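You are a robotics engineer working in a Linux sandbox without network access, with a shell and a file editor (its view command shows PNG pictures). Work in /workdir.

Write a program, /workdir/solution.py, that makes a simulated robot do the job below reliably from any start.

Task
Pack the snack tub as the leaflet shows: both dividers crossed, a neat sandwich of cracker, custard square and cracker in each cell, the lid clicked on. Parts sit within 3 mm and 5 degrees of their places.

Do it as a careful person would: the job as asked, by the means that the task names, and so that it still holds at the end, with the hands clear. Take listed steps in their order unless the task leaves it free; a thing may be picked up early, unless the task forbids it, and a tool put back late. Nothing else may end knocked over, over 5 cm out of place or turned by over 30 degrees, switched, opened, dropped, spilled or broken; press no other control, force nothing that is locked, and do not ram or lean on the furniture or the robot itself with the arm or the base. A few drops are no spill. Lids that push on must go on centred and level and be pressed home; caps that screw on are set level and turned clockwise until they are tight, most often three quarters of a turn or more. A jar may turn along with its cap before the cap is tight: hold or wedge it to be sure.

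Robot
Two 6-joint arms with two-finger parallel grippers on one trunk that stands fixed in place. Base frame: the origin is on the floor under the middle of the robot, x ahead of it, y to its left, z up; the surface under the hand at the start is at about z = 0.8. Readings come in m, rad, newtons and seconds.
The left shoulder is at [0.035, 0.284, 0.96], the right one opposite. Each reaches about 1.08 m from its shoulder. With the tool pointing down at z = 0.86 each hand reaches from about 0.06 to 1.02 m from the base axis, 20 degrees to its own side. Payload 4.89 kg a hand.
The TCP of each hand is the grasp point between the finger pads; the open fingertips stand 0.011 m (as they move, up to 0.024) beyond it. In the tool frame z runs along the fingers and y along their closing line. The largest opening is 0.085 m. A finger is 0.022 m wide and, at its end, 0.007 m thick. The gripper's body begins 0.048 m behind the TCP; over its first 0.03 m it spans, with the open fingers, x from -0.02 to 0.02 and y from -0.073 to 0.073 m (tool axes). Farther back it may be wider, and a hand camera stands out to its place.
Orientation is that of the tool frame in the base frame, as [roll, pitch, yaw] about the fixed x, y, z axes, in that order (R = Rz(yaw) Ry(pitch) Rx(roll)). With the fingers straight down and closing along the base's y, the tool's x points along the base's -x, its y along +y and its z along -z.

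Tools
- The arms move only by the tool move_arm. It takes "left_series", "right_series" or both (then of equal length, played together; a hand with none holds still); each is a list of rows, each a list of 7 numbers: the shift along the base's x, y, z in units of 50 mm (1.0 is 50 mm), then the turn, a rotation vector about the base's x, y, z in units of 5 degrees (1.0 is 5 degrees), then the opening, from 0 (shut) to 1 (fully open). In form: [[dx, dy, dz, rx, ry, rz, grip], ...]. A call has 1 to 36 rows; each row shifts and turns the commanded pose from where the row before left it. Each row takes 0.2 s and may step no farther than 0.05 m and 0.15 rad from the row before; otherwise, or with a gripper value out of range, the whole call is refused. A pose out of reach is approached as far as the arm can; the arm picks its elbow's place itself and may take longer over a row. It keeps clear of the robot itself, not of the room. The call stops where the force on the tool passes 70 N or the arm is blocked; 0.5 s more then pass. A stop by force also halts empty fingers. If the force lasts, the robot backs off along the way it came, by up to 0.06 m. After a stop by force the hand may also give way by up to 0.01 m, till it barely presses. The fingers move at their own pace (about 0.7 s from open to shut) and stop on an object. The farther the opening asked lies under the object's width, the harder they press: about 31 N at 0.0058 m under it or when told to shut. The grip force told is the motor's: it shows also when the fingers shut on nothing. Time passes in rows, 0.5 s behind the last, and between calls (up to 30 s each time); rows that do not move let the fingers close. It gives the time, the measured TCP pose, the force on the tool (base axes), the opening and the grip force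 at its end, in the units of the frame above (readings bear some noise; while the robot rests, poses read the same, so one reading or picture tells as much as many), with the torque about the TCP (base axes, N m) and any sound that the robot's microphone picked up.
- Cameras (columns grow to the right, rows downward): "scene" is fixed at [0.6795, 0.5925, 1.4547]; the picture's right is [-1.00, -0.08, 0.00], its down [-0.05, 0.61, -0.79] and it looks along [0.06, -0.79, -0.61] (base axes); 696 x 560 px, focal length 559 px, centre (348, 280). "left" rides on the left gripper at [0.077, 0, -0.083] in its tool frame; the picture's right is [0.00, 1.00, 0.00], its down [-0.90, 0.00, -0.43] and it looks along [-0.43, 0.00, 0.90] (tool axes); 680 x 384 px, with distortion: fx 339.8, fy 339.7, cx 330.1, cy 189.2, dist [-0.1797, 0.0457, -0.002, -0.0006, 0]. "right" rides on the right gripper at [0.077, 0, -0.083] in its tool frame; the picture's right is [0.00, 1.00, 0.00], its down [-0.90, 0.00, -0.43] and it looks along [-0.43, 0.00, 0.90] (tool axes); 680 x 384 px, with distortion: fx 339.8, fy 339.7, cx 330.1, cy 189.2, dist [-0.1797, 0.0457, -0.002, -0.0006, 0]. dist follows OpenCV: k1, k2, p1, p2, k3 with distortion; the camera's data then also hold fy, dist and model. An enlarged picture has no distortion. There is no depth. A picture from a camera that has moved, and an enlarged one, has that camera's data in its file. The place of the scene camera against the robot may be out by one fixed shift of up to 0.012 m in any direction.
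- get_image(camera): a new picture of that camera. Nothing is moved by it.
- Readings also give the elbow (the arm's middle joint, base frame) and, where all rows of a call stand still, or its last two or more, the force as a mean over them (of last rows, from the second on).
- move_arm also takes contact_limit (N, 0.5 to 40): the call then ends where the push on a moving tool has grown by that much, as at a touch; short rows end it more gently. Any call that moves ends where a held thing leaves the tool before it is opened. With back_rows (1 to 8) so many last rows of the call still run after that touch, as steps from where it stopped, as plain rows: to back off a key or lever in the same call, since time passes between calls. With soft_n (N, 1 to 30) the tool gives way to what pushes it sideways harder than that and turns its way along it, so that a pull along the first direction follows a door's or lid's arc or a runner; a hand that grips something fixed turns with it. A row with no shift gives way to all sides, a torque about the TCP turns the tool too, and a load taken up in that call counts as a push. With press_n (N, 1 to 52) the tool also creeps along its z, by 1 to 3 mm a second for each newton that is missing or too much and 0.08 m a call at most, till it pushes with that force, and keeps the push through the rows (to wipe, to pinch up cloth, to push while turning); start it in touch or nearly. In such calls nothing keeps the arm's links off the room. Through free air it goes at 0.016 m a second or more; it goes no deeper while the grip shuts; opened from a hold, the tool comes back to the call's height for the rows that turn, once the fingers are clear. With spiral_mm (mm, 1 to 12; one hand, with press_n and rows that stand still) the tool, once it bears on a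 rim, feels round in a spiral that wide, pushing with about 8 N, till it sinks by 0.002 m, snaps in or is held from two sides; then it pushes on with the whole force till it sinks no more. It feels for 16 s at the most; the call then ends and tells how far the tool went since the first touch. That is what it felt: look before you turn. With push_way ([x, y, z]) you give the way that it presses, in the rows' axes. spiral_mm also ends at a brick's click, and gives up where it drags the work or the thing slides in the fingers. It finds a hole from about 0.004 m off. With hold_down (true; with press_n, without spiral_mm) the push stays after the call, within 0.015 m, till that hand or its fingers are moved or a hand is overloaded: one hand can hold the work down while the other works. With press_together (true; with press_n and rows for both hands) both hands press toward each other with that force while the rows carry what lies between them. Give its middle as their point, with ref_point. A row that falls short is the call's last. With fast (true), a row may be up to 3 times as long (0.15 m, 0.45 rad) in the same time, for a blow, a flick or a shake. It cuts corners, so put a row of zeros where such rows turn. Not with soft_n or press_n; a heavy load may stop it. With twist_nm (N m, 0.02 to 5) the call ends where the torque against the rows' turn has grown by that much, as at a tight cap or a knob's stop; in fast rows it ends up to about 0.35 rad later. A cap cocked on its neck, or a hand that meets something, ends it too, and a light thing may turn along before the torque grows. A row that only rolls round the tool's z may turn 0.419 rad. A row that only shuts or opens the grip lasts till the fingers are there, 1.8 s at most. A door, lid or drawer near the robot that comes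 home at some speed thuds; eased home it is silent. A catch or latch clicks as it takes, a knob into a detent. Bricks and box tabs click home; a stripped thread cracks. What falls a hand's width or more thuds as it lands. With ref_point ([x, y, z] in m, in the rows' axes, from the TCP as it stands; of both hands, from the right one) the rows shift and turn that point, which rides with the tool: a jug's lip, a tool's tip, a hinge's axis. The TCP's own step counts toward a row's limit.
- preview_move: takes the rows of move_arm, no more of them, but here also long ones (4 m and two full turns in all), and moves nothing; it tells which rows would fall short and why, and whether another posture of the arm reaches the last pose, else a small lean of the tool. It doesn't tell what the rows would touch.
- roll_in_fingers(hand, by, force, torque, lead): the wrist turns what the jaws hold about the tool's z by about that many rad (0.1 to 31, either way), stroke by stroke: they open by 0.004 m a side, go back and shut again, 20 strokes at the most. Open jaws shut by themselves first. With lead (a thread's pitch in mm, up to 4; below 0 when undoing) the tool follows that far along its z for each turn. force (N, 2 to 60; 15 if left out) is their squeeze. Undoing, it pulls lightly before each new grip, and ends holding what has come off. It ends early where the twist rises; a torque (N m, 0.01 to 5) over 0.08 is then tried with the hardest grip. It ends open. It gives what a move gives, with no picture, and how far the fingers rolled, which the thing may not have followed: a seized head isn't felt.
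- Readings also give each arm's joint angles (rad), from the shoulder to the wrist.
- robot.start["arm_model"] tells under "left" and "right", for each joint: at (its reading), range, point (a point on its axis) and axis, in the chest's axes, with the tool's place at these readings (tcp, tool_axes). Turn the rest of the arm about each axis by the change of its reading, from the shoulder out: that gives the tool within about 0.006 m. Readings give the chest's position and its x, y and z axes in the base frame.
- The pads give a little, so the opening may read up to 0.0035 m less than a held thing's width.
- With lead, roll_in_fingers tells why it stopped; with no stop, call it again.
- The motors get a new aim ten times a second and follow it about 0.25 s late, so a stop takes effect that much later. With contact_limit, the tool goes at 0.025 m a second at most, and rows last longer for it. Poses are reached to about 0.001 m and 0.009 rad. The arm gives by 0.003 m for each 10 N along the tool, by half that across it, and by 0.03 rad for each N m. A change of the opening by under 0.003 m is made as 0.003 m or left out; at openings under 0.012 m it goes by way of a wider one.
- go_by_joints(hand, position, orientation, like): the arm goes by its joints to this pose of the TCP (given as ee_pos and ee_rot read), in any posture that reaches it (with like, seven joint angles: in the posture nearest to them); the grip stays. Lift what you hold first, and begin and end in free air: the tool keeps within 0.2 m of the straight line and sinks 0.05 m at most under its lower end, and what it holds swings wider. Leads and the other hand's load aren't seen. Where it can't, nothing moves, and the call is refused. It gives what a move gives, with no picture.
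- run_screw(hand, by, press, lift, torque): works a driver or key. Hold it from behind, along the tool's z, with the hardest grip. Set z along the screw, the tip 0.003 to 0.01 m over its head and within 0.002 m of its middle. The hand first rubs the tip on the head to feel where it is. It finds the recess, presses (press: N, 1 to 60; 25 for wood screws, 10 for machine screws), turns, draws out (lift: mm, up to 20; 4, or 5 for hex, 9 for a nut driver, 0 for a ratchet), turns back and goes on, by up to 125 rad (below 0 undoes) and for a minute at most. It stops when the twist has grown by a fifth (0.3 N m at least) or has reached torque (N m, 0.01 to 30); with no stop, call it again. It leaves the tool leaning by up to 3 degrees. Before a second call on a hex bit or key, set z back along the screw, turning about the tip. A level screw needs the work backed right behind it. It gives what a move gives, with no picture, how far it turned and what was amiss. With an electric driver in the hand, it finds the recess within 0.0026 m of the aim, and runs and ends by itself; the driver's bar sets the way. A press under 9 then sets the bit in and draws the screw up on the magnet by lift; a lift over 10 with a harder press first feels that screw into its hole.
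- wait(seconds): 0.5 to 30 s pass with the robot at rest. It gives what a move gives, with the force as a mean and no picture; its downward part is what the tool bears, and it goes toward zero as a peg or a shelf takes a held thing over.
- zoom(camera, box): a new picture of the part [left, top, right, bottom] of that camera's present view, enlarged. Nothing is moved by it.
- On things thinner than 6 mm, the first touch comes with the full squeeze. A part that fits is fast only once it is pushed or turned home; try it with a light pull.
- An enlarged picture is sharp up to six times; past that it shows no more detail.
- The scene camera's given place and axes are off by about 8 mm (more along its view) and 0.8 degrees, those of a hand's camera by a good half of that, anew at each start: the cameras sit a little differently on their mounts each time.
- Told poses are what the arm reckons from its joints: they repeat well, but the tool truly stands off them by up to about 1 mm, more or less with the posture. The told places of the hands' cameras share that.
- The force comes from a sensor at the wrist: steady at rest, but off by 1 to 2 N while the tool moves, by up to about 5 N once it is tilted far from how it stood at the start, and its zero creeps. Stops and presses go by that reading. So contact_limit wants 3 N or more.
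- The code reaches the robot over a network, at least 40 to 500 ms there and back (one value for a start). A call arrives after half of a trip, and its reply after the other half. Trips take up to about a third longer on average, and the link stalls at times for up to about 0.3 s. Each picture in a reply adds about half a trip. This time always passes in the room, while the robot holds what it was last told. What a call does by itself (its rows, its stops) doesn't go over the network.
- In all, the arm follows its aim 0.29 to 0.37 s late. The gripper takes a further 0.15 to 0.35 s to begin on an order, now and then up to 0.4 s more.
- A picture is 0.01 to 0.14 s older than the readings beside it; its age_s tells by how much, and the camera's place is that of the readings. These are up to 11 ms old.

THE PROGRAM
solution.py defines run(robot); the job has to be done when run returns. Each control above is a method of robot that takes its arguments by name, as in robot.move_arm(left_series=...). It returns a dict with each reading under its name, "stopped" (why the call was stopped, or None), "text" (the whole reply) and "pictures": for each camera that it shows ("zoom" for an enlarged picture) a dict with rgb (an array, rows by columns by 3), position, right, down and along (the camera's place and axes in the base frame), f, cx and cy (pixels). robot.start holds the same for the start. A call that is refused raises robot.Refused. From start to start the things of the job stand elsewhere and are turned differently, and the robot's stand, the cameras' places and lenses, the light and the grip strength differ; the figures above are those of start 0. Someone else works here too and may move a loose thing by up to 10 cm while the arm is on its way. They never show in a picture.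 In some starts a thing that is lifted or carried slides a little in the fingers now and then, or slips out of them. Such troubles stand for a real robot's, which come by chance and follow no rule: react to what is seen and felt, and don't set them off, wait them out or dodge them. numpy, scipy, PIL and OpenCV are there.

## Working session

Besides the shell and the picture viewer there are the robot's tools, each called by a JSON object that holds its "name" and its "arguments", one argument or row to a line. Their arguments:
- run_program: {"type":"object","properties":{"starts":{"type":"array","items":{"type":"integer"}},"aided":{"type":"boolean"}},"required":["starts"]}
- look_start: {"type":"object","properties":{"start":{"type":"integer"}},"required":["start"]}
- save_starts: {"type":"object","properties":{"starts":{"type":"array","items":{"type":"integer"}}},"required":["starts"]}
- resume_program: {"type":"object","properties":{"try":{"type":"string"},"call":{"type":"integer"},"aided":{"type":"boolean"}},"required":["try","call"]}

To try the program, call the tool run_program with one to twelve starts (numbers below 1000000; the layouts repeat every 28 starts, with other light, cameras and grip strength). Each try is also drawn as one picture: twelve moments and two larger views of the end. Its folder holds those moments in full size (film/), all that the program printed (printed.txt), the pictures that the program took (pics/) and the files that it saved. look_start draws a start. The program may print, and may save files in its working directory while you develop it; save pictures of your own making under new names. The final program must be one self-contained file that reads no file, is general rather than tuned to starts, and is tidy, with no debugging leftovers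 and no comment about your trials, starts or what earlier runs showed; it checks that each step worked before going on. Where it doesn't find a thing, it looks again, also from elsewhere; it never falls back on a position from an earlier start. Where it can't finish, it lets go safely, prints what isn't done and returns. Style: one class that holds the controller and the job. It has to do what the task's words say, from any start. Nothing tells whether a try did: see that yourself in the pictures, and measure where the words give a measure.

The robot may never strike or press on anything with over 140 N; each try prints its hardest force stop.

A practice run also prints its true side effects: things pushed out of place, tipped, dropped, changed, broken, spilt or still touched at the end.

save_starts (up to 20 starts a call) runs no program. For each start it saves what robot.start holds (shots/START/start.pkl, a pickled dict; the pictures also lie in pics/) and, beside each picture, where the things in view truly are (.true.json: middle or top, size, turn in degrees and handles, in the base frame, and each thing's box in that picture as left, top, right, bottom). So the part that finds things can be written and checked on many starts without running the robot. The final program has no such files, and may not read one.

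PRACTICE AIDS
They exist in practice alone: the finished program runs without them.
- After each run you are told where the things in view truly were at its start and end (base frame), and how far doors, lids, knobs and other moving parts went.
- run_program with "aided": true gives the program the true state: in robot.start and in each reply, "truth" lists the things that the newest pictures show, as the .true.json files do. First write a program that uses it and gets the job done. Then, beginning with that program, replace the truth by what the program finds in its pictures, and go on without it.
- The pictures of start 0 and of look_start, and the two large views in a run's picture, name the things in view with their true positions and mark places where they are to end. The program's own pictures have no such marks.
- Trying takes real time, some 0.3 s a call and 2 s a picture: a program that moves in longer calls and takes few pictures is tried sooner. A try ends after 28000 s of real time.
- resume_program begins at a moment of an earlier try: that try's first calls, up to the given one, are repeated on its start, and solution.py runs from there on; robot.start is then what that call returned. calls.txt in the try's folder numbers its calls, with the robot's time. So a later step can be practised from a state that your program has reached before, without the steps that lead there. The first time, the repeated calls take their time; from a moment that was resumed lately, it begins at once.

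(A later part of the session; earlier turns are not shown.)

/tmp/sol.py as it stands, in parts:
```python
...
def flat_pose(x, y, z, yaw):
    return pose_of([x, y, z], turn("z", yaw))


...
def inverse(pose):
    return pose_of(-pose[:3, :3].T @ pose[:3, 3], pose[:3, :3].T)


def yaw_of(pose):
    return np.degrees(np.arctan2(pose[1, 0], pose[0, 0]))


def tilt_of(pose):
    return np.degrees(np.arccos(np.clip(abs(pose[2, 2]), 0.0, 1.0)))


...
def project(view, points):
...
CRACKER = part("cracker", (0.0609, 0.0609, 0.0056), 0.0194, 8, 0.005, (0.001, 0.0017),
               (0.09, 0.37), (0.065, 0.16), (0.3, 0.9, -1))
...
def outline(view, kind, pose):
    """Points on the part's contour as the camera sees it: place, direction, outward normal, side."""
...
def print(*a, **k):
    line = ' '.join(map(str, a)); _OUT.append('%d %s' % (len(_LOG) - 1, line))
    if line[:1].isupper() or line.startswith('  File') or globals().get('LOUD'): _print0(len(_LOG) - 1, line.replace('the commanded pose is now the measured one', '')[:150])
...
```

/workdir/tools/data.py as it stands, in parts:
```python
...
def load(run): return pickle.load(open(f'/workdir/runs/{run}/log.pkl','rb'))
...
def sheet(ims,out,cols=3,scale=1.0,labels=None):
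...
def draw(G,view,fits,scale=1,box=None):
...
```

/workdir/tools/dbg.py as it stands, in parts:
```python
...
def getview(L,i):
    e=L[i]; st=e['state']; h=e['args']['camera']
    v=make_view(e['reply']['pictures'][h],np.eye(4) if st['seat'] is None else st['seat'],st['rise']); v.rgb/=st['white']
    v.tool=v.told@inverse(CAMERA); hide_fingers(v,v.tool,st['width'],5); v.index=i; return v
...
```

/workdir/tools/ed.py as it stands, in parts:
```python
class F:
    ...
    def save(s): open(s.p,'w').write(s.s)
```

{"name": "run_program", "arguments": {
  "starts": [0,1,2,4,6,7,9,10],
  "aided": true
}}

```text
start 0: the program ran to its end; ended at 1725 s after 894 calls; force stops 0; side effects: none; picture: runs/046_start0/film.png
truly, at the start (base frame, m): snack tub middle [0.894, -0.205, 0.823], turned 91.0 degrees; long divider middle [0.891, -0.437, 0.823], turned -104.0 degrees; short divider middle [0.836, -0.424, 0.823], turned -104.0 degrees; plain cracker middle [0.662, 0.111, 0.817], turned -90.0 degrees; plain cracker middle [0.732, 0.109, 0.817], turned -90.0 degrees; custard square middle [0.649, -0.247, 0.813], turned -93.0 degrees; plain cracker middle [0.66, 0.021, 0.817], turned -92.0 degrees; plain cracker middle [0.73, 0.019, 0.817], turned -93.0 degrees; custard square middle [0.74, -0.354, 0.813], turned -19.0 degrees; plain cracker middle [0.658, -0.069, 0.817], turned -92.0 degrees; plain cracker middle [0.728, -0.071, 0.817], turned -93.0 degrees; custard square middle [0.718, -0.471, 0.805], turned 70.0 degrees; plain cracker middle [0.657, -0.159, 0.817], turned -89.0 degrees; plain cracker middle [0.727, -0.161, 0.817], turned -90.0 degrees; custard square middle [0.759, -0.254, 0.813], turned 168.0 degrees; snack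 tub lid middle [0.898, 0.083, 0.814], turned -87.0 degrees
truly, at the end (base frame, m): snack tub middle [0.895, -0.206, 0.823], turned 91.0 degrees; plain cracker middle [0.857, -0.158, 0.823], turned -89.0 degrees; custard square middle [0.857, -0.157, 0.815], turned -89.0 degrees; plain cracker middle [0.857, -0.158, 0.807], turned -89.0 degrees; plain cracker middle [0.931, -0.157, 0.807], turned -89.0 degrees; plain cracker middle [0.931, -0.254, 0.807], turned -89.0 degrees; custard square middle [0.929, -0.157, 0.815], turned -179.0 degrees; snack tub lid middle [0.895, -0.206, 0.852], turned -89.0 degrees; custard board middle [0.684, -0.316, 0.804], turned -93.0 degrees
893 Lid off [-0.5  0.3  1.4] 0.0
894 The tub is packed and its lid is on.

start 1: the program ran to its end; ended at 1655 s after 896 calls; force stops 0; side effects: none; picture: runs/046_start1/film.png
truly, at the start (base frame, m): snack tub middle [0.826, -0.005, 0.823], turned -91.0 degrees; long divider middle [0.862, -0.26, 0.823], turned -76.0 degrees; short divider middle [0.808, -0.273, 0.823], turned -76.0 degrees; plain cracker middle [0.601, 0.276, 0.817], turned -91.0 degrees; plain cracker middle [0.671, 0.273, 0.817], turned -91.0 degrees; custard square middle [0.665, -0.358, 0.805], turned -91.0 degrees; plain cracker middle [0.597, 0.186, 0.817], turned -93.0 degrees; plain cracker middle [0.667, 0.183, 0.817], turned -95.0 degrees; custard square middle [0.704, -0.236, 0.813], turned -90.0 degrees; plain cracker middle [0.594, 0.096, 0.817], turned -93.0 degrees; plain cracker middle [0.664, 0.093, 0.817], turned -95.0 degrees; custard square middle [0.573, -0.104, 0.813], turned -38.0 degrees; plain cracker middle [0.59, 0.006, 0.817], turned -90.0 degrees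; plain cracker middle [0.66, 0.003, 0.817], turned -92.0 degrees; custard square middle [0.625, -0.218, 0.813], turned -79.0 degrees; snack tub lid middle [0.801, 0.238, 0.814], turned -94.0 degrees
truly, at the end (base frame, m): snack tub middle [0.801, -0.019, 0.823], turned -91.0 degrees; long divider middle [0.801, -0.018, 0.819], turned -91.0 degrees; short divider middle [0.801, -0.018, 0.819], turned -1.0 degrees; plain cracker middle [0.765, -0.067, 0.823], turned -91.0 degrees; plain cracker middle [0.767, 0.03, 0.823], turned -91.0 degrees; custard square middle [0.764, -0.067, 0.815], turned -91.0 degrees; plain cracker middle [0.765, 0.03, 0.807], turned -91.0 degrees; custard square middle [0.766, 0.03, 0.815], turned -1.0 degrees; plain cracker middle [0.764, -0.066, 0.807], turned -91.0 degrees; plain cracker middle [0.837, -0.068, 0.807], turned -91.0 degrees; custard square middle [0.836, -0.068, 0.815], turned -91.0 degrees; snack tub lid middle [0.801, -0.019, 0.852], turned -91.0 degrees; torn margarine pouch middle [0.696, -0.7, 0.804], its own corners [[0.778, -0.771, 0.802], [0.75, -0.617, 0.82], [0.62, -0.628, 0.802], [0.635, -0.789, 0.802]], 100% lying open
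895 Lid off [ 1.3 -1.1  1.2] 0.0
896 The tub is packed and its lid is on.

start 2: the program ran to its end; ended at 1834 s after 984 calls; force stops 0; side effects: none; picture: runs/046_start2/film.png
truly, at the start (base frame, m): snack tub middle [0.941, -0.07, 0.823], turned -92.0 degrees; long divider middle [0.955, -0.303, 0.823], turned -105.0 degrees; short divider middle [0.901, -0.288, 0.823], turned -105.0 degrees; plain cracker middle [0.678, 0.25, 0.817], turned -88.0 degrees; plain cracker middle [0.748, 0.25, 0.817], turned -88.0 degrees; custard square middle [0.797, -0.31, 0.812], turned 83.0 degrees; plain cracker middle [0.678, 0.16, 0.817], turned -91.0 degrees; plain cracker middle [0.748, 0.16, 0.817], turned -92.0 degrees; custard square middle [0.725, -0.246, 0.813], turned 85.0 degrees; plain cracker middle [0.679, 0.07, 0.817], turned -90.0 degrees; plain cracker middle [0.749, 0.07, 0.817], turned -92.0 degrees; custard square middle [0.749, -0.412, 0.805], turned -86.0 degrees; plain cracker middle [0.679, -0.02, 0.817], turned -87.0 degrees; plain cracker middle [0.749, -0.02, 0.817], turned -89.0 degrees; custard square middle [0.679, -0.148, 0.813], turned -129.0 degrees; snack tub lid middle [0.931, 0.184, 0.814], turned -63.0 degrees
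truly, at the end (base frame, m): snack tub middle [0.899, -0.111, 0.823], turned -85.0 degrees; short divider middle [0.898, -0.111, 0.819], turned 4.0 degrees; plain cracker middle [0.858, -0.065, 0.823], turned -86.0 degrees; plain cracker middle [0.866, -0.161, 0.807], turned -85.0 degrees; custard square middle [0.867, -0.163, 0.815], turned -86.0 degrees; plain cracker middle [0.859, -0.066, 0.807], turned -86.0 degrees; custard square middle [0.859, -0.066, 0.815], turned -86.0 degrees; snack tub lid middle [0.899, -0.111, 0.852], turned -86.0 degrees
75 Looking again: the tub has moved.
833 Looking again: the arm was stopped: stopped in row 11 (right hand): the force on the tool changed by as much as was asked; the commanded pose now lies
983 Lid off [-0.6  0.1  1.4] 0.0
984 The tub is packed and its lid is on.

start 4: the program ran to its end; ended at 2100 s after 966 calls; force stops 0; side effects: none; picture: runs/046_start4/film.png
truly, at the start (base frame, m): snack tub middle [0.898, -0.11, 0.823], turned -90.0 degrees; long divider middle [0.896, -0.407, 0.823], turned -75.0 degrees; short divider middle [0.842, -0.421, 0.823], turned -75.0 degrees; plain cracker middle [0.646, 0.176, 0.817], turned -90.0 degrees; plain cracker middle [0.716, 0.174, 0.817], turned -90.0 degrees; custard square middle [0.728, -0.242, 0.813], turned -96.0 degrees; plain cracker middle [0.643, 0.086, 0.817], turned -93.0 degrees; plain cracker middle [0.713, 0.084, 0.817], turned -94.0 degrees; custard square middle [0.741, -0.344, 0.813], turned -138.0 degrees; plain cracker middle [0.641, -0.004, 0.817], turned -92.0 degrees; plain cracker middle [0.71, -0.006, 0.817], turned -94.0 degrees; custard square middle [0.656, -0.173, 0.811], turned 179.0 degrees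; plain cracker middle [0.638, -0.094, 0.817], turned -89.0 degrees; plain cracker middle [0.708, -0.096, 0.817], turned -91.0 degrees; custard square middle [0.631, -0.382, 0.812], turned -180.0 degrees; snack tub lid middle [0.901, 0.151, 0.814], turned -99.0 degrees
truly, at the end (base frame, m): snack tub middle [0.854, -0.131, 0.823], turned -90.0 degrees; short divider middle [0.855, -0.13, 0.819], turned 0.0 degrees; plain cracker middle [0.818, -0.18, 0.823], turned -90.0 degrees; plain cracker middle [0.818, -0.082, 0.823], turned -90.0 degrees; plain cracker middle [0.818, -0.082, 0.807], turned -90.0 degrees; custard square middle [0.818, -0.082, 0.815], turned -180.0 degrees; plain cracker middle [0.818, -0.179, 0.807], turned -90.0 degrees; custard square middle [0.818, -0.179, 0.815], turned -180.0 degrees; snack tub lid middle [0.854, -0.131, 0.852], turned -90.0 degrees; custard board middle [0.689, -0.285, 0.804], turned -96.0 degrees
364 Looking again: the arm was stopped: stopped in row 8 (right hand): the held thing left the tool; .
546 Looking again: the custard square has moved.
965 Lid off [-0.6  1.5  1.1] 0.0
966 The tub is packed and its lid is on.

start 6: the program ran to its end; ended at 1709 s after 884 calls; force stops 0; side effects: none; picture: runs/046_start6/film.png
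truly, at the start (base frame, m): snack tub middle [0.864, -0.09, 0.823], turned -90.0 degrees; long divider middle [0.923, -0.32, 0.823], turned -63.0 degrees; short divider middle [0.873, -0.345, 0.823], turned -63.0 degrees; plain cracker middle [0.65, 0.273, 0.817], turned -92.0 degrees; plain cracker middle [0.719, 0.268, 0.817], turned -92.0 degrees; custard square middle [0.73, -0.154, 0.813], turned -33.0 degrees; plain cracker middle [0.644, 0.183, 0.817], turned -95.0 degrees; plain cracker middle [0.714, 0.179, 0.817], turned -96.0 degrees; custard square middle [0.739, -0.329, 0.813], turned 28.0 degrees; plain cracker middle [0.638, 0.093, 0.817], turned -94.0 degrees; plain cracker middle [0.708, 0.089, 0.817], turned -96.0 degrees; custard square middle [0.615, -0.196, 0.812], turned -174.0 degrees; plain cracker middle [0.632, 0.003, 0.817], turned -91.0 degrees; plain cracker middle [0.702, -0.001, 0.817], turned -93.0 degrees; custard square middle [0.654, -0.276, 0.813], turned -92.0 degrees; snack tub lid middle [0.866, 0.201, 0.814], turned -93.0 degrees
truly, at the end (base frame, m): snack tub middle [0.854, -0.094, 0.823], turned -71.0 degrees; short divider middle [0.855, -0.094, 0.819], turned 19.0 degrees; plain cracker middle [0.804, -0.06, 0.823], turned -71.0 degrees; custard square middle [0.873, -0.036, 0.815], turned -71.0 degrees; plain cracker middle [0.804, -0.061, 0.807], turned -71.0 degrees; plain cracker middle [0.872, -0.037, 0.807], turned -71.0 degrees; custard square middle [0.805, -0.061, 0.815], turned -71.0 degrees; snack tub lid middle [0.854, -0.094, 0.852], turned -71.0 degrees; custard board middle [0.688, -0.23, 0.804], turned -90.0 degrees
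883 Lid off [-0.2 -0.7  1.6] 0.0
884 The tub is packed and its lid is on.

start 7: the program ran to its end; ended at 2447 s after 1221 calls; force stops 0; side effects: none; picture: runs/046_start7/film.png
truly, at the start (base frame, m): snack tub middle [0.929, -0.167, 0.823], turned -88.0 degrees; long divider middle [0.922, -0.411, 0.823], turned -53.0 degrees; short divider middle [0.878, -0.444, 0.823], turned -53.0 degrees; plain cracker middle [0.702, 0.146, 0.817], turned -87.0 degrees; plain cracker middle [0.772, 0.147, 0.817], turned -87.0 degrees; custard square middle [0.747, -0.466, 0.805], turned 150.0 degrees; plain cracker middle [0.704, 0.056, 0.817], turned -90.0 degrees; plain cracker middle [0.774, 0.057, 0.817], turned -91.0 degrees; custard square middle [0.758, -0.358, 0.813], turned -94.0 degrees; plain cracker middle [0.706, -0.034, 0.817], turned -89.0 degrees; plain cracker middle [0.776, -0.033, 0.817], turned -91.0 degrees; custard square middle [0.703, -0.233, 0.813], turned -16.0 degrees; plain cracker middle [0.708, -0.124, 0.817], turned -86.0 degrees; plain cracker middle [0.778, -0.123, 0.817], turned -88.0 degrees; custard square middle [0.69, -0.355, 0.813], turned -94.0 degrees; snack tub lid middle [0.947, 0.087, 0.814], turned -100.0 degrees
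truly, at the end (base frame, m): snack tub middle [0.902, -0.188, 0.823], turned -88.0 degrees; long divider middle [0.902, -0.188, 0.819], turned -88.0 degrees; short divider middle [0.902, -0.187, 0.819], turned 2.0 degrees; plain cracker middle [0.868, -0.237, 0.823], turned -89.0 degrees; custard square middle [0.867, -0.237, 0.815], turned -178.0 degrees; plain cracker middle [0.935, -0.138, 0.823], turned -88.0 degrees; plain cracker middle [0.868, -0.237, 0.807], turned -88.0 degrees; plain cracker middle [0.864, -0.141, 0.807], turned -88.0 degrees; plain cracker middle [0.936, -0.139, 0.807], turned -88.0 degrees; custard square middle [0.864, -0.14, 0.815], turned -88.0 degrees; snack tub lid middle [0.902, -0.188, 0.852], turned -88.0 degrees; custard board middle [0.727, -0.311, 0.804], turned -93.0 degrees
114 Looking again: the arm was stopped: stopped in row 10 (right hand): the held thing left the tool; .
183 Fallen [ 0.9066 -0.3474  0.8259] 137 18 -1 [([0.907, -0.347, 0.826], -43.0, 78)]
879 Looking again: the arm was stopped: stopped in row 11 (right hand): the force on the tool changed by as much as was asked; the commanded pose now lies
937 Looking again: the cracker slipped out of the fingers.
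994 Looking again: the arm was stopped: stopped in row 8 (right hand): the held thing left the tool; .
1220 Lid off [-0.4  0.6  1.3] 0.0
1221 The tub is packed and its lid is on.

start 9: the program ran to its end; ended at 1526 s after 869 calls; force stops 0; side effects: none; picture: runs/046_start9/film.png
truly, at the start (base frame, m): snack tub middle [0.833, -0.232, 0.823], turned -87.0 degrees; long divider middle [0.854, -0.445, 0.823], turned -91.0 degrees; short divider middle [0.798, -0.445, 0.823], turned -91.0 degrees; plain cracker middle [0.6, 0.134, 0.817], turned -88.0 degrees; plain cracker middle [0.67, 0.134, 0.817], turned -88.0 degrees; custard square middle [0.688, -0.293, 0.813], turned -81.0 degrees; plain cracker middle [0.601, 0.044, 0.817], turned -91.0 degrees; plain cracker middle [0.671, 0.044, 0.817], turned -92.0 degrees; custard square middle [0.672, -0.426, 0.813], turned -91.0 degrees; plain cracker middle [0.602, -0.046, 0.817], turned -90.0 degrees; plain cracker middle [0.672, -0.046, 0.817], turned -92.0 degrees; custard square middle [0.584, -0.412, 0.813], turned 167.0 degrees; plain cracker middle [0.602, -0.136, 0.817], turned -87.0 degrees; plain cracker middle [0.672, -0.136, 0.817], turned -89.0 degrees; custard square middle [0.625, -0.559, 0.805], turned 95.0 degrees; snack tub lid middle [0.861, 0.028, 0.814], turned -75.0 degrees
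truly, at the end (base frame, m): snack tub middle [0.833, -0.235, 0.823], turned -88.0 degrees; plain cracker middle [0.799, -0.285, 0.823], turned -88.0 degrees; plain cracker middle [0.799, -0.284, 0.807], turned -88.0 degrees; custard square middle [0.799, -0.285, 0.815], turned 92.0 degrees; snack tub lid middle [0.833, -0.235, 0.852], turned -88.0 degrees; custard board middle [0.638, -0.38, 0.804], turned -90.0 degrees
868 Lid off [1.9 0.4 1.7] 0.0
869 The tub is packed and its lid is on.

start 10: the program ran to its end; ended at 1690 s after 906 calls; force stops 0; side effects: none; picture: runs/046_start10/film.png
truly, at the start (base frame, m): snack tub middle [0.892, -0.162, 0.823], turned -99.0 degrees; long divider middle [0.9, -0.416, 0.823], turned -70.0 degrees; short divider middle [0.848, -0.435, 0.823], turned -70.0 degrees; plain cracker middle [0.653, 0.175, 0.817], turned -88.0 degrees; plain cracker middle [0.723, 0.175, 0.817], turned -88.0 degrees; custard square middle [0.728, -0.18, 0.813], turned 123.0 degrees; plain cracker middle [0.653, 0.085, 0.817], turned -91.0 degrees; plain cracker middle [0.723, 0.085, 0.817], turned -92.0 degrees; custard square middle [0.623, -0.412, 0.81], turned -48.0 degrees; plain cracker middle [0.653, -0.005, 0.817], turned -90.0 degrees; plain cracker middle [0.723, -0.005, 0.817], turned -92.0 degrees; custard square middle [0.615, -0.241, 0.813], turned -104.0 degrees; plain cracker middle [0.653, -0.095, 0.817], turned -88.0 degrees; plain cracker middle [0.723, -0.095, 0.817], turned -89.0 degrees; custard square middle [0.734, -0.285, 0.813], turned -31.0 degrees; snack tub lid middle [0.921, 0.133, 0.814], turned -62.0 degrees
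truly, at the end (base frame, m): snack tub middle [0.867, -0.17, 0.823], turned -93.0 degrees; plain cracker middle [0.827, -0.215, 0.823], turned -93.0 degrees; plain cracker middle [0.832, -0.119, 0.823], turned -93.0 degrees; custard square middle [0.828, -0.214, 0.815], turned -93.0 degrees; plain cracker middle [0.827, -0.215, 0.807], turned -93.0 degrees; custard square middle [0.832, -0.118, 0.815], turned -93.0 degrees; plain cracker middle [0.833, -0.119, 0.807], turned -93.0 degrees; snack tub lid middle [0.867, -0.17, 0.852], turned -93.0 degrees; custard board middle [0.688, -0.28, 0.804], turned -90.0 degrees
905 Lid off [1.4 0.9 0.9] 0.0
906 The tub is packed and its lid is on.
```

```bash
cd /workdir/tools; cat t_final.py; python3 t_final.py 046; python3 dbg.py 046_start2 list 815 836 | cut -c1-190; python3 dbg.py 046_start7 list 862 882 | cut -c1-190
```

```text
"""true error of each packed part, from the last truth that shows it in the tub"""
from dbg import *
import glob,os
def one(run):
    L=load(run); res={}
    for i,e in enumerate(L):
        T=e['reply'].get('truth') or []; tb=[t for t in T if t['name']=='snack tub']
        if not tb or 'state' not in e or e['state']['load']: continue
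        tub=flat_pose(*tb[0]['centre'],wrap(tb[0]['yaw']+90,180)-90)
        for k,(kind,place) in enumerate(STEPS):
            g=tub@place
            for t in T:
                if t['name']==TN.get(kind.name,kind.name):
                    d=np.array(t['centre'])-g[:3,3]-[0,0,0.008*(kind is LID)]
                    if np.linalg.norm(d[:2])<0.02 and abs(d[2])<0.005: res[k]=(np.linalg.norm(d[:2])*1e3,abs(wrap(t['yaw']-yaw_of(g),kind.period)),t['tilt'])
    A=np.array(list(res.values()) or [[0,0,0]])
    return '%s n=%d max %.1f mm %.0f deg tilt %.0f | '%(run,len(res),*A.max(0))+' '.join('%.1f'%res[k][0] if k in res else '-' for k in range(15))
for run in sorted(os.path.basename(p) for a in sys.argv[1:] for p in glob.glob('../runs/'+a+'*')): print(one(run))
046_start0 n=15 max 1.6 mm 1 deg tilt 2 | 1.4 1.0 0.9 0.9 1.2 0.9 1.2 0.9 1.6 0.9 0.9 0.9 1.2 0.9 0.0
046_start1 n=15 max 1.4 mm 1 deg tilt 3 | 1.0 1.0 0.9 0.9 0.9 0.9 1.1 0.2 0.2 0.2 0.9 1.4 1.2 0.9 0.0
046_start10 n=15 max 2.9 mm 0 deg tilt 0 | 1.4 1.0 2.9 1.9 0.9 2.2 1.5 1.9 2.3 2.6 2.5 1.4 1.7 2.2 0.0
046_start2 n=15 max 2.0 mm 1 deg tilt 0 | 1.0 1.0 0.8 1.4 0.2 2.0 0.8 1.4 0.2 0.7 0.6 1.4 0.8 1.5 0.0
046_start4 n=15 max 1.5 mm 0 deg tilt 0 | 1.0 1.4 1.5 0.5 0.5 0.5 0.5 0.5 0.5 0.5 0.5 0.5 0.5 0.5 0.0
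046_start6 n=15 max 1.4 mm 0 deg tilt 0 | 1.0 1.0 0.6 0.9 1.2 0.9 0.9 0.9 1.4 0.6 0.6 1.2 0.2 0.5 0.0
046_start7 n=15 max 1.5 mm 1 deg tilt 0 | 0.0 1.0 0.8 0.7 0.4 0.8 1.5 0.4 0.9 1.0 1.3 0.7 1.5 0.8 0.0
046_start9 n=15 max 1.7 mm 0 deg tilt 0 | 0.0 0.0 0.4 1.4 1.0 0.8 1.7 1.3 0.9 0.4 0.4 0.4 0.4 0.4 0.0
815 pick/travel/move 4 [0.673  0.2499 0.8691] F [1.1, 0.2, 0.3] w 69.2 0.0N 
816 IMG pick/_look
      pick cracker sup 0.98 str 0.89 seen 1.00 g0.0 [0.6789 0.2511 0.8169] 2.30 err [ 0.9  1.1 -0.1] y0 t0/0
      fit_loose cracker sup 0.99 str 0.93 seen 1.00 g0.2 [0.6785 0.251  0.8175] 1.99 err [0.5 1.  0.5] y-0 t1/0
      fit_loose cracker sup 0.90 str 0.85 seen 1.00 g0.1 [0.6785 0.251  0.8171] 1.97 err [0.5 1.  0.1] y-0 t0/0
817 fetch/pick/move 7 [0.6759 0.2504 0.843 ] F [1.3, 0.6, 0.1] w 69.2 0.0N 
818 IMG pick/_look
      pick cracker sup 1.00 str 0.84 seen 1.00 g0.2 [0.6789 0.2512 0.8171] 2.25 err [0.9 1.2 0.1] y0 t0/0
      fit_loose cracker sup 0.97 str 0.89 seen 1.00 g0.2 [0.6785 0.251  0.8174] 2.09 err [0.5 1.  0.4] y0 t1/0
      fit_loose cracker sup 0.96 str 0.88 seen 1.00 g0.2 [0.6785 0.2511 0.8173] 1.95 err [0.5 1.1 0.3] y-0 t0/0
819 fetch/pick/move 2 [0.676  0.2505 0.8433] F [1.6, 0.1, 0.2] w 69.2 0.0N 
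820 pack/fetch/pick 5 [0.677  0.2505 0.8346] F [1.2, 0.3, 0.2] w 69.2 0.1N 
821 pick/grip/set_opening 1 [0.677  0.2506 0.8348] F [1.1, 0.7, 0.8] w 60.1 9.0N 
822 pick/grip/set_opening 1 [0.6769 0.2505 0.8348] F [1.2, 0.6, 0.6] w 60.1 9.0N 
823 pick/grip/set_opening 1 [0.6769 0.2505 0.8348] F [1.3, 0.5, 0.6] w 60.1 9.5N 
824 fetch/pick/move 4 [0.6769 0.2502 0.8485] F [1.2, 0.9, -0.7] w 60.1 9.5N 
825 IMG pick/_look
      measure_load cracker sup 0.91 str 0.79 seen 0.58 g0.3 [0.6776 0.2509 0.8319] 2.07 err [-0.4  0.9  0.9] y0 t0/0
      measure_load cracker sup 0.91 str 0.79 seen 0.58 g0.3 [0.6776 0.2509 0.8319] 2.07 err [-0.4  0.9  0.9] y0 t0/0
      measure_load cracker sup 0.91 str 0.79 seen 0.58 g0.2 [0.6784 0.2509 0.831 ] 2.07 err [ 0.4  0.9 -0. ] y0 t0/0
826 carry/travel/move 22 [ 0.7796 -0.169   0.878 ] F [1.1, 0.8, -0.1] w 60.1 9.0N 
827 carry/travel/move 7 [ 0.866  -0.1615  0.8707] F [0.8, 0.3, 0.2] w 60.1 9.1N 
828 IMG line_up/_look
      measure_load cracker sup 0.82 str 0.42 seen 0.57 g0.1 [ 0.8657 -0.1608  0.8537] 4.73 err [-1.3  0.2  4.7] y-0 t0/2
      measure_load cracker sup 0.79 str 0.58 seen 0.63 g0.4 [ 0.8594 -0.1613  0.8537] 4.73 err [-7.6 -0.3  4.7] y-0 t0/2
      measure_load cracker sup 0.72 str 0.51 seen 0.60 g0.0 [ 0.8667 -0.1607  0.8487] 4.73 err [-0.3  0.3 -0.3] y-0 t0/2
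      track_tub tub sup 1.00 str 0.73 seen 0.47 g0.3 [ 0.899 -0.111  0.823] -85.56 err [1. 1. 0.] y-1 t0/0
      track_tub tub sup 0.97 str 0.71 seen 0.78 g0.3 [ 0.8985 -0.1113  0.823 ] -85.61 err [0.5 0.7 0. ] y-1 t0/0
829 lay_food/line_up/move 3 [ 0.8736 -0.1627  0.871 ] F [0.5, 0.5, -0.1] w 60.1 9.3N 
830 IMG line_up/_look
      measure_load cracker sup 0.87 str 0.52 seen 0.63 g0.2 [ 0.8681 -0.1625  0.8538] 4.24 err [-5.9 -0.5  4.8] y0 t0/2
      measure_load cracker sup 0.87 str 0.52 seen 0.63 g0.2 [ 0.8681 -0.1625  0.8538] 4.24 err [-5.9 -0.5  4.8] y0 t0/2
      measure_load cracker sup 0.55 str 0.44 seen 0.63 g0.1 [ 0.867  -0.1626  0.8545] 4.24 err [-7.  -0.6  5.5] y0 t0/2
      track_tub tub sup 1.00 str 0.72 seen 0.48 g0.3 [ 0.8991 -0.1113  0.823 ] -85.52 err [1.1 0.7 0. ] y-1 t0/0
      track_tub tub sup 0.97 str 0.70 seen 0.79 g0.3 [ 0.8985 -0.1114  0.823 ] -85.59 err [0.5 0.6 0. ] y-1 t0/0
831 lay_food/line_up/move 2 [ 0.8716 -0.1626  0.8705] F [1.5, 1.0, 0.0] w 60.1 8.8N 
832 IMG line_up/_look
      measure_load cracker sup 0.79 str 0.48 seen 0.63 g0.3 [ 0.8663 -0.1623  0.8536] 4.24 err [-5.7 -0.3  4.6] y0 t0/2
      measure_load cracker sup 0.79 str 0.48 seen 0.63 g0.3 [ 0.8663 -0.1623  0.8536] 4.24 err [-5.7 -0.3  4.6] y0 t0/2
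      measure_load cracker sup 0.71 str 0.46 seen 0.63 g0.2 [ 0.8661 -0.1623  0.8535] 4.24 err [-5.9 -0.3  4.5] y0 t0/2
      track_tub tub sup 1.00 str 0.72 seen 0.47 g0.3 [ 0.899  -0.1113  0.823 ] -85.52 err [1.  0.7 0. ] y-1 t0/0
      track_tub tub sup 0.97 str 0.71 seen 0.79 g0.3 [ 0.8985 -0.1114  0.823 ] -85.58 err [0.5 0.6 0. ] y-1 t0/0
833 pack/lay_food/move 12 [ 0.872  -0.1626  0.8542] F [1.1, 0.1, 0.0] w 60.3 9.8N stopped in row 11 (right hand): the force on the tool changed by as mu
834 empty_hands/lift_clear/move 13 [ 0.8719 -0.1625  0.9002] F [1.3, 0.5, -0.5] w 60.3 9.7N 
835 carry/travel/move 23 [0.6829 0.2515 0.841 ] F [1.3, 0.7, 0.1] w 60.1 9.5N 
862 pick/travel/move 19 [0.7668 0.1466 0.8665] F [0.1, -0.9, 0.4] w 69.2 0.0N 
863 IMG pick/_look
      pick cracker sup 0.75 str 0.73 seen 1.00 g0.1 [0.7714 0.1464 0.8164] 3.21 err [-0.6 -0.6 -0.6] y0 t0/0
      fit_loose cracker sup 0.97 str 0.93 seen 1.00 g0.2 [0.772  0.1465 0.8167] 2.93 err [-0.  -0.5 -0.3] y-0 t2/0
      fit_loose cracker sup 0.85 str 0.82 seen 1.00 g0.1 [0.7717 0.1466 0.8164] 2.94 err [-0.3 -0.4 -0.6] y-0 t0/0
864 fetch/pick/move 7 [0.7692 0.1476 0.841 ] F [0.2, -0.6, 0.3] w 69.2 0.0N 
865 IMG pick/_look
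      pick cracker sup 0.90 str 0.75 seen 1.00 g0.1 [0.7717 0.1465 0.8164] 3.27 err [-0.3 -0.5 -0.6] y0 t0/0
      fit_loose cracker sup 0.97 str 0.91 seen 1.00 g0.2 [0.7719 0.1465 0.8167] 3.01 err [-0.1 -0.5 -0.3] y0 t1/0
      fit_loose cracker sup 0.86 str 0.81 seen 1.00 g0.1 [0.7717 0.1466 0.8164] 3.02 err [-0.3 -0.4 -0.6] y0 t0/0
866 fetch/pick/move 2 [0.769  0.1465 0.8412] F [0.3, -0.7, 0.3] w 69.2 0.0N 
867 pack/fetch/pick 5 [0.7698 0.1484 0.832 ] F [0.2, -0.8, 0.4] w 69.2 0.1N 
868 pick/grip/set_opening 1 [0.7698 0.1484 0.8323] F [0.2, -0.8, 0.9] w 60.0 9.0N 
869 pick/grip/set_opening 1 [0.7698 0.1484 0.8323] F [0.1, -0.5, 1.1] w 60.0 9.5N 
870 pick/grip/set_opening 1 [0.7698 0.1484 0.8323] F [0.2, -0.6, 1.1] w 60.0 9.3N 
871 fetch/pick/move 4 [0.7698 0.1484 0.8459] F [0.3, -0.8, 0.3] w 60.0 9.8N 
872 IMG pick/_look
      measure_load cracker sup 1.00 str 0.80 seen 0.57 g0.2 [0.7718 0.1478 0.8302] 3.04 err [-0.2 -1.2  0.2] y0 t0/1
      measure_load cracker sup 1.00 str 0.80 seen 0.57 g0.2 [0.7718 0.1478 0.8302] 3.04 err [-0.2 -1.2  0.2] y0 t0/1
      measure_load cracker sup 1.00 str 0.80 seen 0.57 g0.2 [0.7718 0.1478 0.8302] 3.04 err [-0.2 -1.2  0.2] y0 t0/1
873 carry/travel/move 2 [0.7626 0.1477 0.8487] F [0.2, -0.6, 0.3] w 60.0 9.2N 
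874 carry/travel/move 16 [ 0.7727 -0.1398  0.877 ] F [0.0, -0.9, 0.0] w 60.0 8.9N 
875 carry/travel/move 7 [ 0.8608 -0.1371  0.8699] F [-0.1, -0.9, 0.5] w 60.0 8.6N 
876 IMG line_up/_look
      measure_load cracker sup 0.53 str 0.24 seen 0.57 g0.1 [ 0.8625 -0.1377  0.8547] 2.03 err [-0.5 -0.7  4.7] y0 t0/3
      measure_load cracker sup 0.74 str 0.46 seen 0.63 g0.1 [ 0.8546 -0.138   0.8547] 2.03 err [-8.4 -1.   4.7] y0 t0/3
      measure_load cracker sup 0.56 str 0.29 seen 0.60 g0.0 [ 0.8621 -0.1377  0.8483] 2.03 err [-0.9 -0.7 -1.7] y0 t0/3
      track_tub tub sup 1.00 str 0.71 seen 0.44 g0.2 [ 0.9002 -0.1842  0.823 ] -87.91 err [-0.8 -1.2  0. ] y0 t0/0
      track_tub tub sup 0.99 str 0.74 seen 0.76 g0.2 [ 0.9002 -0.1841  0.823 ] -87.94 err [-0.8 -1.1  0. ] y0 t0/0
877 lay_food/line_up/move 3 [ 0.8685 -0.1361  0.8691] F [-0.1, -0.6, 0.4] w 60.0 8.9N 
878 IMG line_up/_look
      measure_load cracker sup 0.68 str 0.35 seen 0.63 g0.1 [ 0.863  -0.1368  0.8538] 2.05 err [-8.  -0.8  4.8] y0 t0/3
      measure_load cracker sup 0.79 str 0.46 seen 0.57 g0.1 [ 0.8687 -0.1366  0.8538] 2.05 err [-2.3 -0.6  4.8] y0 t0/3
      measure_load cracker sup 0.74 str 0.37 seen 0.63 g0.1 [ 0.8626 -0.1369  0.854 ] 2.05 err [-8.4 -0.9  5. ] y0 t0/3
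      track_tub tub sup 1.00 str 0.71 seen 0.46 g0.2 [ 0.9002 -0.1842  0.823 ] -87.89 err [-0.8 -1.2  0. ] y0 t0/0
      track_tub tub sup 0.99 str 0.74 seen 0.77 g0.1 [ 0.9002 -0.1841  0.823 ] -87.94 err [-0.8 -1.1  0. ] y0 t0/0
879 pack/lay_food/move 12 [ 0.8686 -0.136   0.8531] F [0.1, -1.1, 1.8] w 57.2 0.2N stopped in row 11 (right hand): the force on the tool changed by as mu
```

```bash
cd /workdir/tools; python3 - <<'E'
from dbg import *
ims=[]
for run,i in (('046_start2',828),('046_start7',876)):
    L=load(run); v=getview(L,i)
    N=[n for n in L[i]['notes'] if n['kind']=='cracker']
    ims.append(draw(G,v,[])); ims.append(draw(G,v,[(CRACKER,N[2]['pose'])]))
sheet(ims,'a.png',2,1,[0,1,2,3])
E
python3 dbg.py 046_start10 fits 230 420 | grep -v fit_loose | cut -c1-150 | head -70
```

```text
231 IMG pick/_look
      pick short divider sup 1.00 str 0.98 seen 0.94 g0.1 [ 0.8475 -0.4349  0.823 ] -69.80 err [-0.5  0.1  0. ] y0 t0/0
      pick short divider sup 1.00 str 0.99 seen 0.98 g0.1 [ 0.8477 -0.4349  0.823 ] -69.82 err [-0.3  0.1  0. ] y0 t0/0
238 IMG pick/_look
      measure_load short divider sup 1.00 str 0.99 seen 0.20 g0.3 [ 0.8472 -0.4351  0.8367] -69.98 err [-0.8 -0.1 -0.3] y0 t0/1
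281 IMG line_up/_look
      measure_load short divider sup 1.00 str 0.77 seen 0.20 g0.2 [ 0.8535 -0.1675  0.8671] -3.70 err [ 0.5 -0.5  1.1] y-1 t0/0
      track_tub tub sup 0.97 str 0.72 seen 0.73 g0.1 [ 0.8659 -0.1677  0.823 ] -93.47 err [-0.1  0.3  0. ] y-0 t0/0
      track_tub tub sup 0.99 str 0.77 seen 0.85 g0.1 [ 0.8657 -0.1677  0.823 ] -93.50 err [-0.3  0.3  0. ] y-0 t0/0
283 IMG line_up/_look
      measure_load short divider sup 1.00 str 0.87 seen 0.17 g0.2 [ 0.8668 -0.168   0.8661] -3.83 err [ 0.8 -1.   1.1] y-1 t0/0
      track_tub tub sup 0.99 str 0.72 seen 0.76 g0.0 [ 0.8657 -0.1679  0.823 ] -93.50 err [-0.3  0.1  0. ] y-1 t0/0
      track_tub tub sup 1.00 str 0.77 seen 0.86 g0.1 [ 0.8657 -0.1678  0.823 ] -93.49 err [-0.3  0.2  0. ] y-0 t0/0
356 IMG look_round/_look
358 IMG look_round/_look
      <genexpr> tub sup 1.00 str 0.79 seen 0.93 g0.1 [ 0.8656 -0.1671  0.823 ] -92.96 err [ 0.6 -0.1  0. ] y0 t0/0
      <genexpr> tub sup 0.46 str 0.36 seen 0.97 g0.0 [ 0.8894 -0.1933  0.823 ] -2.90 err [ 24.4 -26.3   0. ] y-90 t0/0
      <genexpr> tub sup 1.00 str 0.79 seen 0.90 g0.1 [ 0.8655 -0.167   0.823 ] 87.12 err [ 0.5 -0.   0. ] y0 t0/0
      <genexpr> tub sup 0.53 str 0.40 seen 0.86 g0.1 [ 0.8416 -0.1409  0.823 ] 177.20 err [-23.4  26.1   0. ] y-90 t0/0
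      sits_right short divider sup 1.00 str 0.98 seen 1.00 g0.0 [ 0.8655 -0.1678  0.8189] -2.91 err [ 0.5  0.2 -0.1] y0 t0/0
360 IMG look_round/_look
362 IMG look_round/_look
      locate cracker sup 0.97 str 0.94 seen 1.00 g0.1 [ 0.7232 -0.0946  0.816 ] 0.65 err [ 0.2  0.4 -1. ] y-0 t0/0
364 IMG pick/_look
      pick cracker sup 0.75 str 0.73 seen 1.00 g0.1 [ 0.7231 -0.0946  0.816 ] 1.10 err [ 0.1  0.4 -1. ] y0 t0/0
366 IMG pick/_look
      pick cracker sup 0.82 str 0.74 seen 1.00 g0.0 [ 0.7233 -0.0946  0.816 ] 1.00 err [ 0.3  0.4 -1. ] y-0 t0/0
373 IMG pick/_look
      measure_load cracker sup 1.00 str 0.85 seen 0.58 g0.1 [ 0.7234 -0.0944  0.8301] 1.07 err [ 0.4  0.6 -0.9] y0 t0/1
      measure_load cracker sup 1.00 str 0.85 seen 0.58 g0.1 [ 0.7234 -0.0944  0.8301] 1.07 err [ 0.4  0.6 -0.9] y0 t0/1
      measure_load cracker sup 1.00 str 0.85 seen 0.58 g0.2 [ 0.7229 -0.0944  0.8306] 1.07 err [-0.1  0.6 -0.4] y0 t0/1
376 IMG line_up/_look
      measure_load cracker sup 1.00 str 0.97 seen 0.58 g0.1 [ 0.9037 -0.1205  0.8536] -2.81 err [ 0.7  0.5 -0.4] y0 t1/1
      measure_load cracker sup 1.00 str 0.97 seen 0.58 g0.1 [ 0.9037 -0.1205  0.8536] -2.81 err [ 0.7  0.5 -0.4] y0 t1/1
      measure_load cracker sup 1.00 str 0.97 seen 0.58 g0.1 [ 0.9038 -0.1205  0.8535] -2.81 err [ 0.8  0.5 -0.5] y0 t1/1
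      track_tub tub sup 1.00 str 0.78 seen 0.26 g0.0 [ 0.8654 -0.1668  0.823 ] -92.84 err [ 0.4  0.2 -0. ] y0 t0/0
      track_tub tub sup 1.00 str 0.79 seen 0.70 g0.0 [ 0.8655 -0.167   0.823 ] -92.91 err [ 0.5 -0.  -0. ] y0 t0/0
378 IMG line_up/_look
      measure_load cracker sup 1.00 str 0.97 seen 0.58 g0.1 [ 0.9033 -0.1201  0.8539] -2.82 err [ 0.3 -0.1 -1.1] y0 t0/1
      measure_load cracker sup 1.00 str 0.97 seen 0.58 g0.1 [ 0.9033 -0.1201  0.8539] -2.82 err [ 0.3 -0.1 -1.1] y0 t0/1
      measure_load cracker sup 1.00 str 0.97 seen 0.58 g0.1 [ 0.9034 -0.1201  0.8538] -2.82 err [ 0.4 -0.1 -1.2] y0 t0/1
      track_tub tub sup 1.00 str 0.77 seen 0.25 g0.1 [ 0.8652 -0.1669  0.823 ] -92.88 err [ 0.2  0.1 -0. ] y0 t0/0
      track_tub tub sup 1.00 str 0.79 seen 0.69 g0.0 [ 0.8655 -0.1671  0.823 ] -92.91 err [ 0.5 -0.1 -0. ] y0 t0/0
390 IMG look_round/_look
392 IMG look_round/_look
      <genexpr> tub sup 1.00 str 0.79 seen 0.93 g0.1 [ 0.8654 -0.1668  0.823 ] -92.90 err [-0.6  0.2 -0. ] y0 t0/0
      <genexpr> tub sup 0.46 str 0.37 seen 0.93 g0.0 [ 0.8916 -0.1428  0.823 ] -2.93 err [25.6 24.2 -0. ] y-90 t0/0
      <genexpr> tub sup 1.00 str 0.79 seen 0.91 g0.0 [ 0.8656 -0.1668  0.823 ] 87.14 err [-0.4  0.2  0. ] y0 t0/0
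      <genexpr> tub sup 0.49 str 0.39 seen 0.87 g0.0 [ 0.8418 -0.1406  0.823 ] 177.17 err [-24.2  26.4  -0. ] y-90 t0/0
394 IMG look_round/_look
396 IMG look_round/_look
      locate cracker sup 0.99 str 0.96 seen 1.00 g0.1 [ 0.7233 -0.0048  0.8156] -2.21 err [ 0.3  0.2 -1.4] y-0 t0/0
398 IMG pick/_look
      pick cracker sup 0.75 str 0.73 seen 1.00 g0.2 [ 0.7233 -0.0049  0.8156] -2.08 err [ 0.3  0.1 -1.4] y-0 t0/0
400 IMG pick/_look
      pick cracker sup 0.85 str 0.76 seen 1.00 g0.1 [ 0.7236 -0.0047  0.8157] -2.04 err [ 0.6  0.3 -1.3] y-0 t0/0
407 IMG pick/_look
      measure_load cracker sup 1.00 str 0.80 seen 0.58 g0.1 [ 0.7235 -0.0045  0.8299] -1.93 err [ 0.5  0.5 -1.1] y0 t0/1
      measure_load cracker sup 1.00 str 0.80 seen 0.58 g0.1 [ 0.7235 -0.0045  0.8299] -1.93 err [ 0.5  0.5 -1.1] y0 t0/1
      measure_load cracker sup 1.00 str 0.80 seen 0.58 g0.3 [ 0.723  -0.0044  0.8304] -1.93 err [ 0.   0.6 -0.6] y0 t0/1
410 IMG line_up/_look
      measure_load cracker sup 1.00 str 0.97 seen 0.58 g0.2 [ 0.9007 -0.2173  0.854 ] -2.85 err [ 0.7  0.7 -1. ] y0 t0/1
      measure_load cracker sup 1.00 str 0.97 seen 0.58 g0.2 [ 0.9007 -0.2173  0.854 ] -2.85 err [ 0.7  0.7 -1. ] y0 t0/1
      measure_load cracker sup 1.00 str 0.97 seen 0.58 g0.2 [ 0.9007 -0.2173  0.8539] -2.85 err [ 0.7  0.7 -1.1] y0 t0/1
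      track_tub tub sup 1.00 str 0.79 seen 0.26 g0.0 [ 0.8656 -0.1666  0.823 ] -92.86 err [-0.4  0.4  0. ] y0 t0/0
      track_tub tub sup 1.00 str 0.79 seen 0.70 g0.1 [ 0.8655 -0.1668  0.823 ] -92.89 err [-0.5  0.2  0. ] y0 t0/0
412 IMG line_up/_look
      measure_load cracker sup 1.00 str 0.97 seen 0.58 g0.2 [ 0.8982 -0.2174  0.8539] -2.85 err [ 0.2  0.6 -1.1] y0 t0/1
      measure_load cracker sup 1.00 str 0.97 seen 0.58 g0.2 [ 0.8982 -0.2174  0.8539] -2.85 err [ 0.2  0.6 -1.1] y0 t0/1
      measure_load cracker sup 1.00 str 0.97 seen 0.58 g0.2 [ 0.8982 -0.2174  0.8539] -2.85 err [ 0.2  0.6 -1.1] y0 t0/1
```

View /workdir/view/a.png

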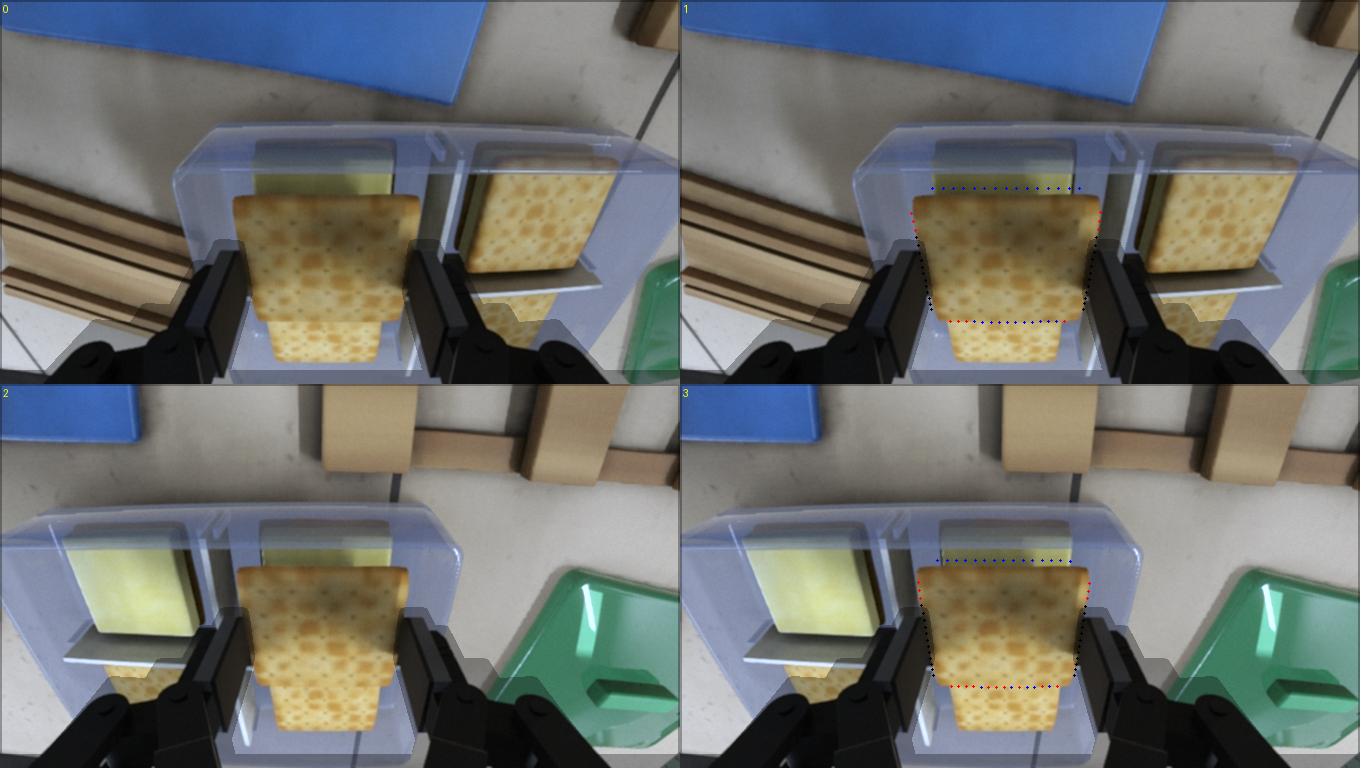

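```bash
cd /workdir/tools; python3 - <<'E'
from dbg import *
import cv2
from PIL import Image
tiles=[]
for run,ii in (('046_start2',(825,828)),('046_start7',(872,876))):
  L=load(run)
  for i in ii:
    v=getview(L,i)
    N=[n for n in L[i]['notes'] if n['kind']=='cracker']
    T=min([t for t in L[i]['reply']['truth'] if t['name']=='plain cracker'],key=lambda t:np.linalg.norm(np.array(t['centre'])-N[0]['pose'][:3,3]))
    print(run,i,T,tilt_of(v.tool), (inverse(v.tool)@np.r_[T['centre'],1])[:3].round(4), (inverse(v.tool)@N[0]['prior'])[:3,3].round(4), L[i]['state']['width'])
    im=cv2.resize(np.clip(v.rgb[150:360,200:450]*1.3,0,255).astype(np.uint8),None,fx=2.6,fy=2.6,interpolation=cv2.INTER_CUBIC)
    for pose,col in ((N[0]['prior'],(255,0,0)),(flat_pose(*T['centre'],yaw_of(N[0]['pose'])),(0,255,0))):
        for p in project(v,outline(v,CRACKER,pose).points): cv2.circle(im,tuple(((p-[200,150]+0.5)*2.6).round().astype(int)),1,col,-1)
    tiles.append(im)
Image.fromarray(np.vstack([np.hstack(tiles[:2]),np.hstack(tiles[2:])])).save('../view/a.png')
E
```

```text
046_start2 825 {'name': 'plain cracker', 'centre': [0.678, 0.25, 0.831], 'size': [0.061, 0.061, 0.006], 'yaw': -88.0, 'tilt': 0, 'foot_top_z': [0.828, 0.834]} 4.8414068666775885 [ 0.0007 -0.0009  0.0172] [0.0002 0.     0.0164] 0.0601
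046_start2 828 {'name': 'plain cracker', 'centre': [0.867, -0.161, 0.849], 'size': [0.061, 0.061, 0.006], 'yaw': -85.0, 'tilt': 2, 'foot_top_z': [0.845, 0.853]} 4.794000297436785 [ 0.0011 -0.0004  0.021 ] [ 0.001  -0.      0.0163] 0.0601
046_start7 872 {'name': 'plain cracker', 'centre': [0.772, 0.149, 0.83], 'size': [0.061, 0.061, 0.006], 'yaw': -87.0, 'tilt': 1, 'foot_top_z': [0.827, 0.834]} 5.120035617473428 [-0.0005  0.0012  0.0167] [-0.0002  0.      0.0165] 0.06
046_start7 876 {'name': 'plain cracker', 'centre': [0.863, -0.137, 0.85], 'size': [0.061, 0.061, 0.006], 'yaw': -88.0, 'tilt': 3, 'foot_top_z': [0.846, 0.854]} 5.094803217629337 [-0.0007  0.0007  0.0212] [-0.0003  0.      0.0165] 0.06
```

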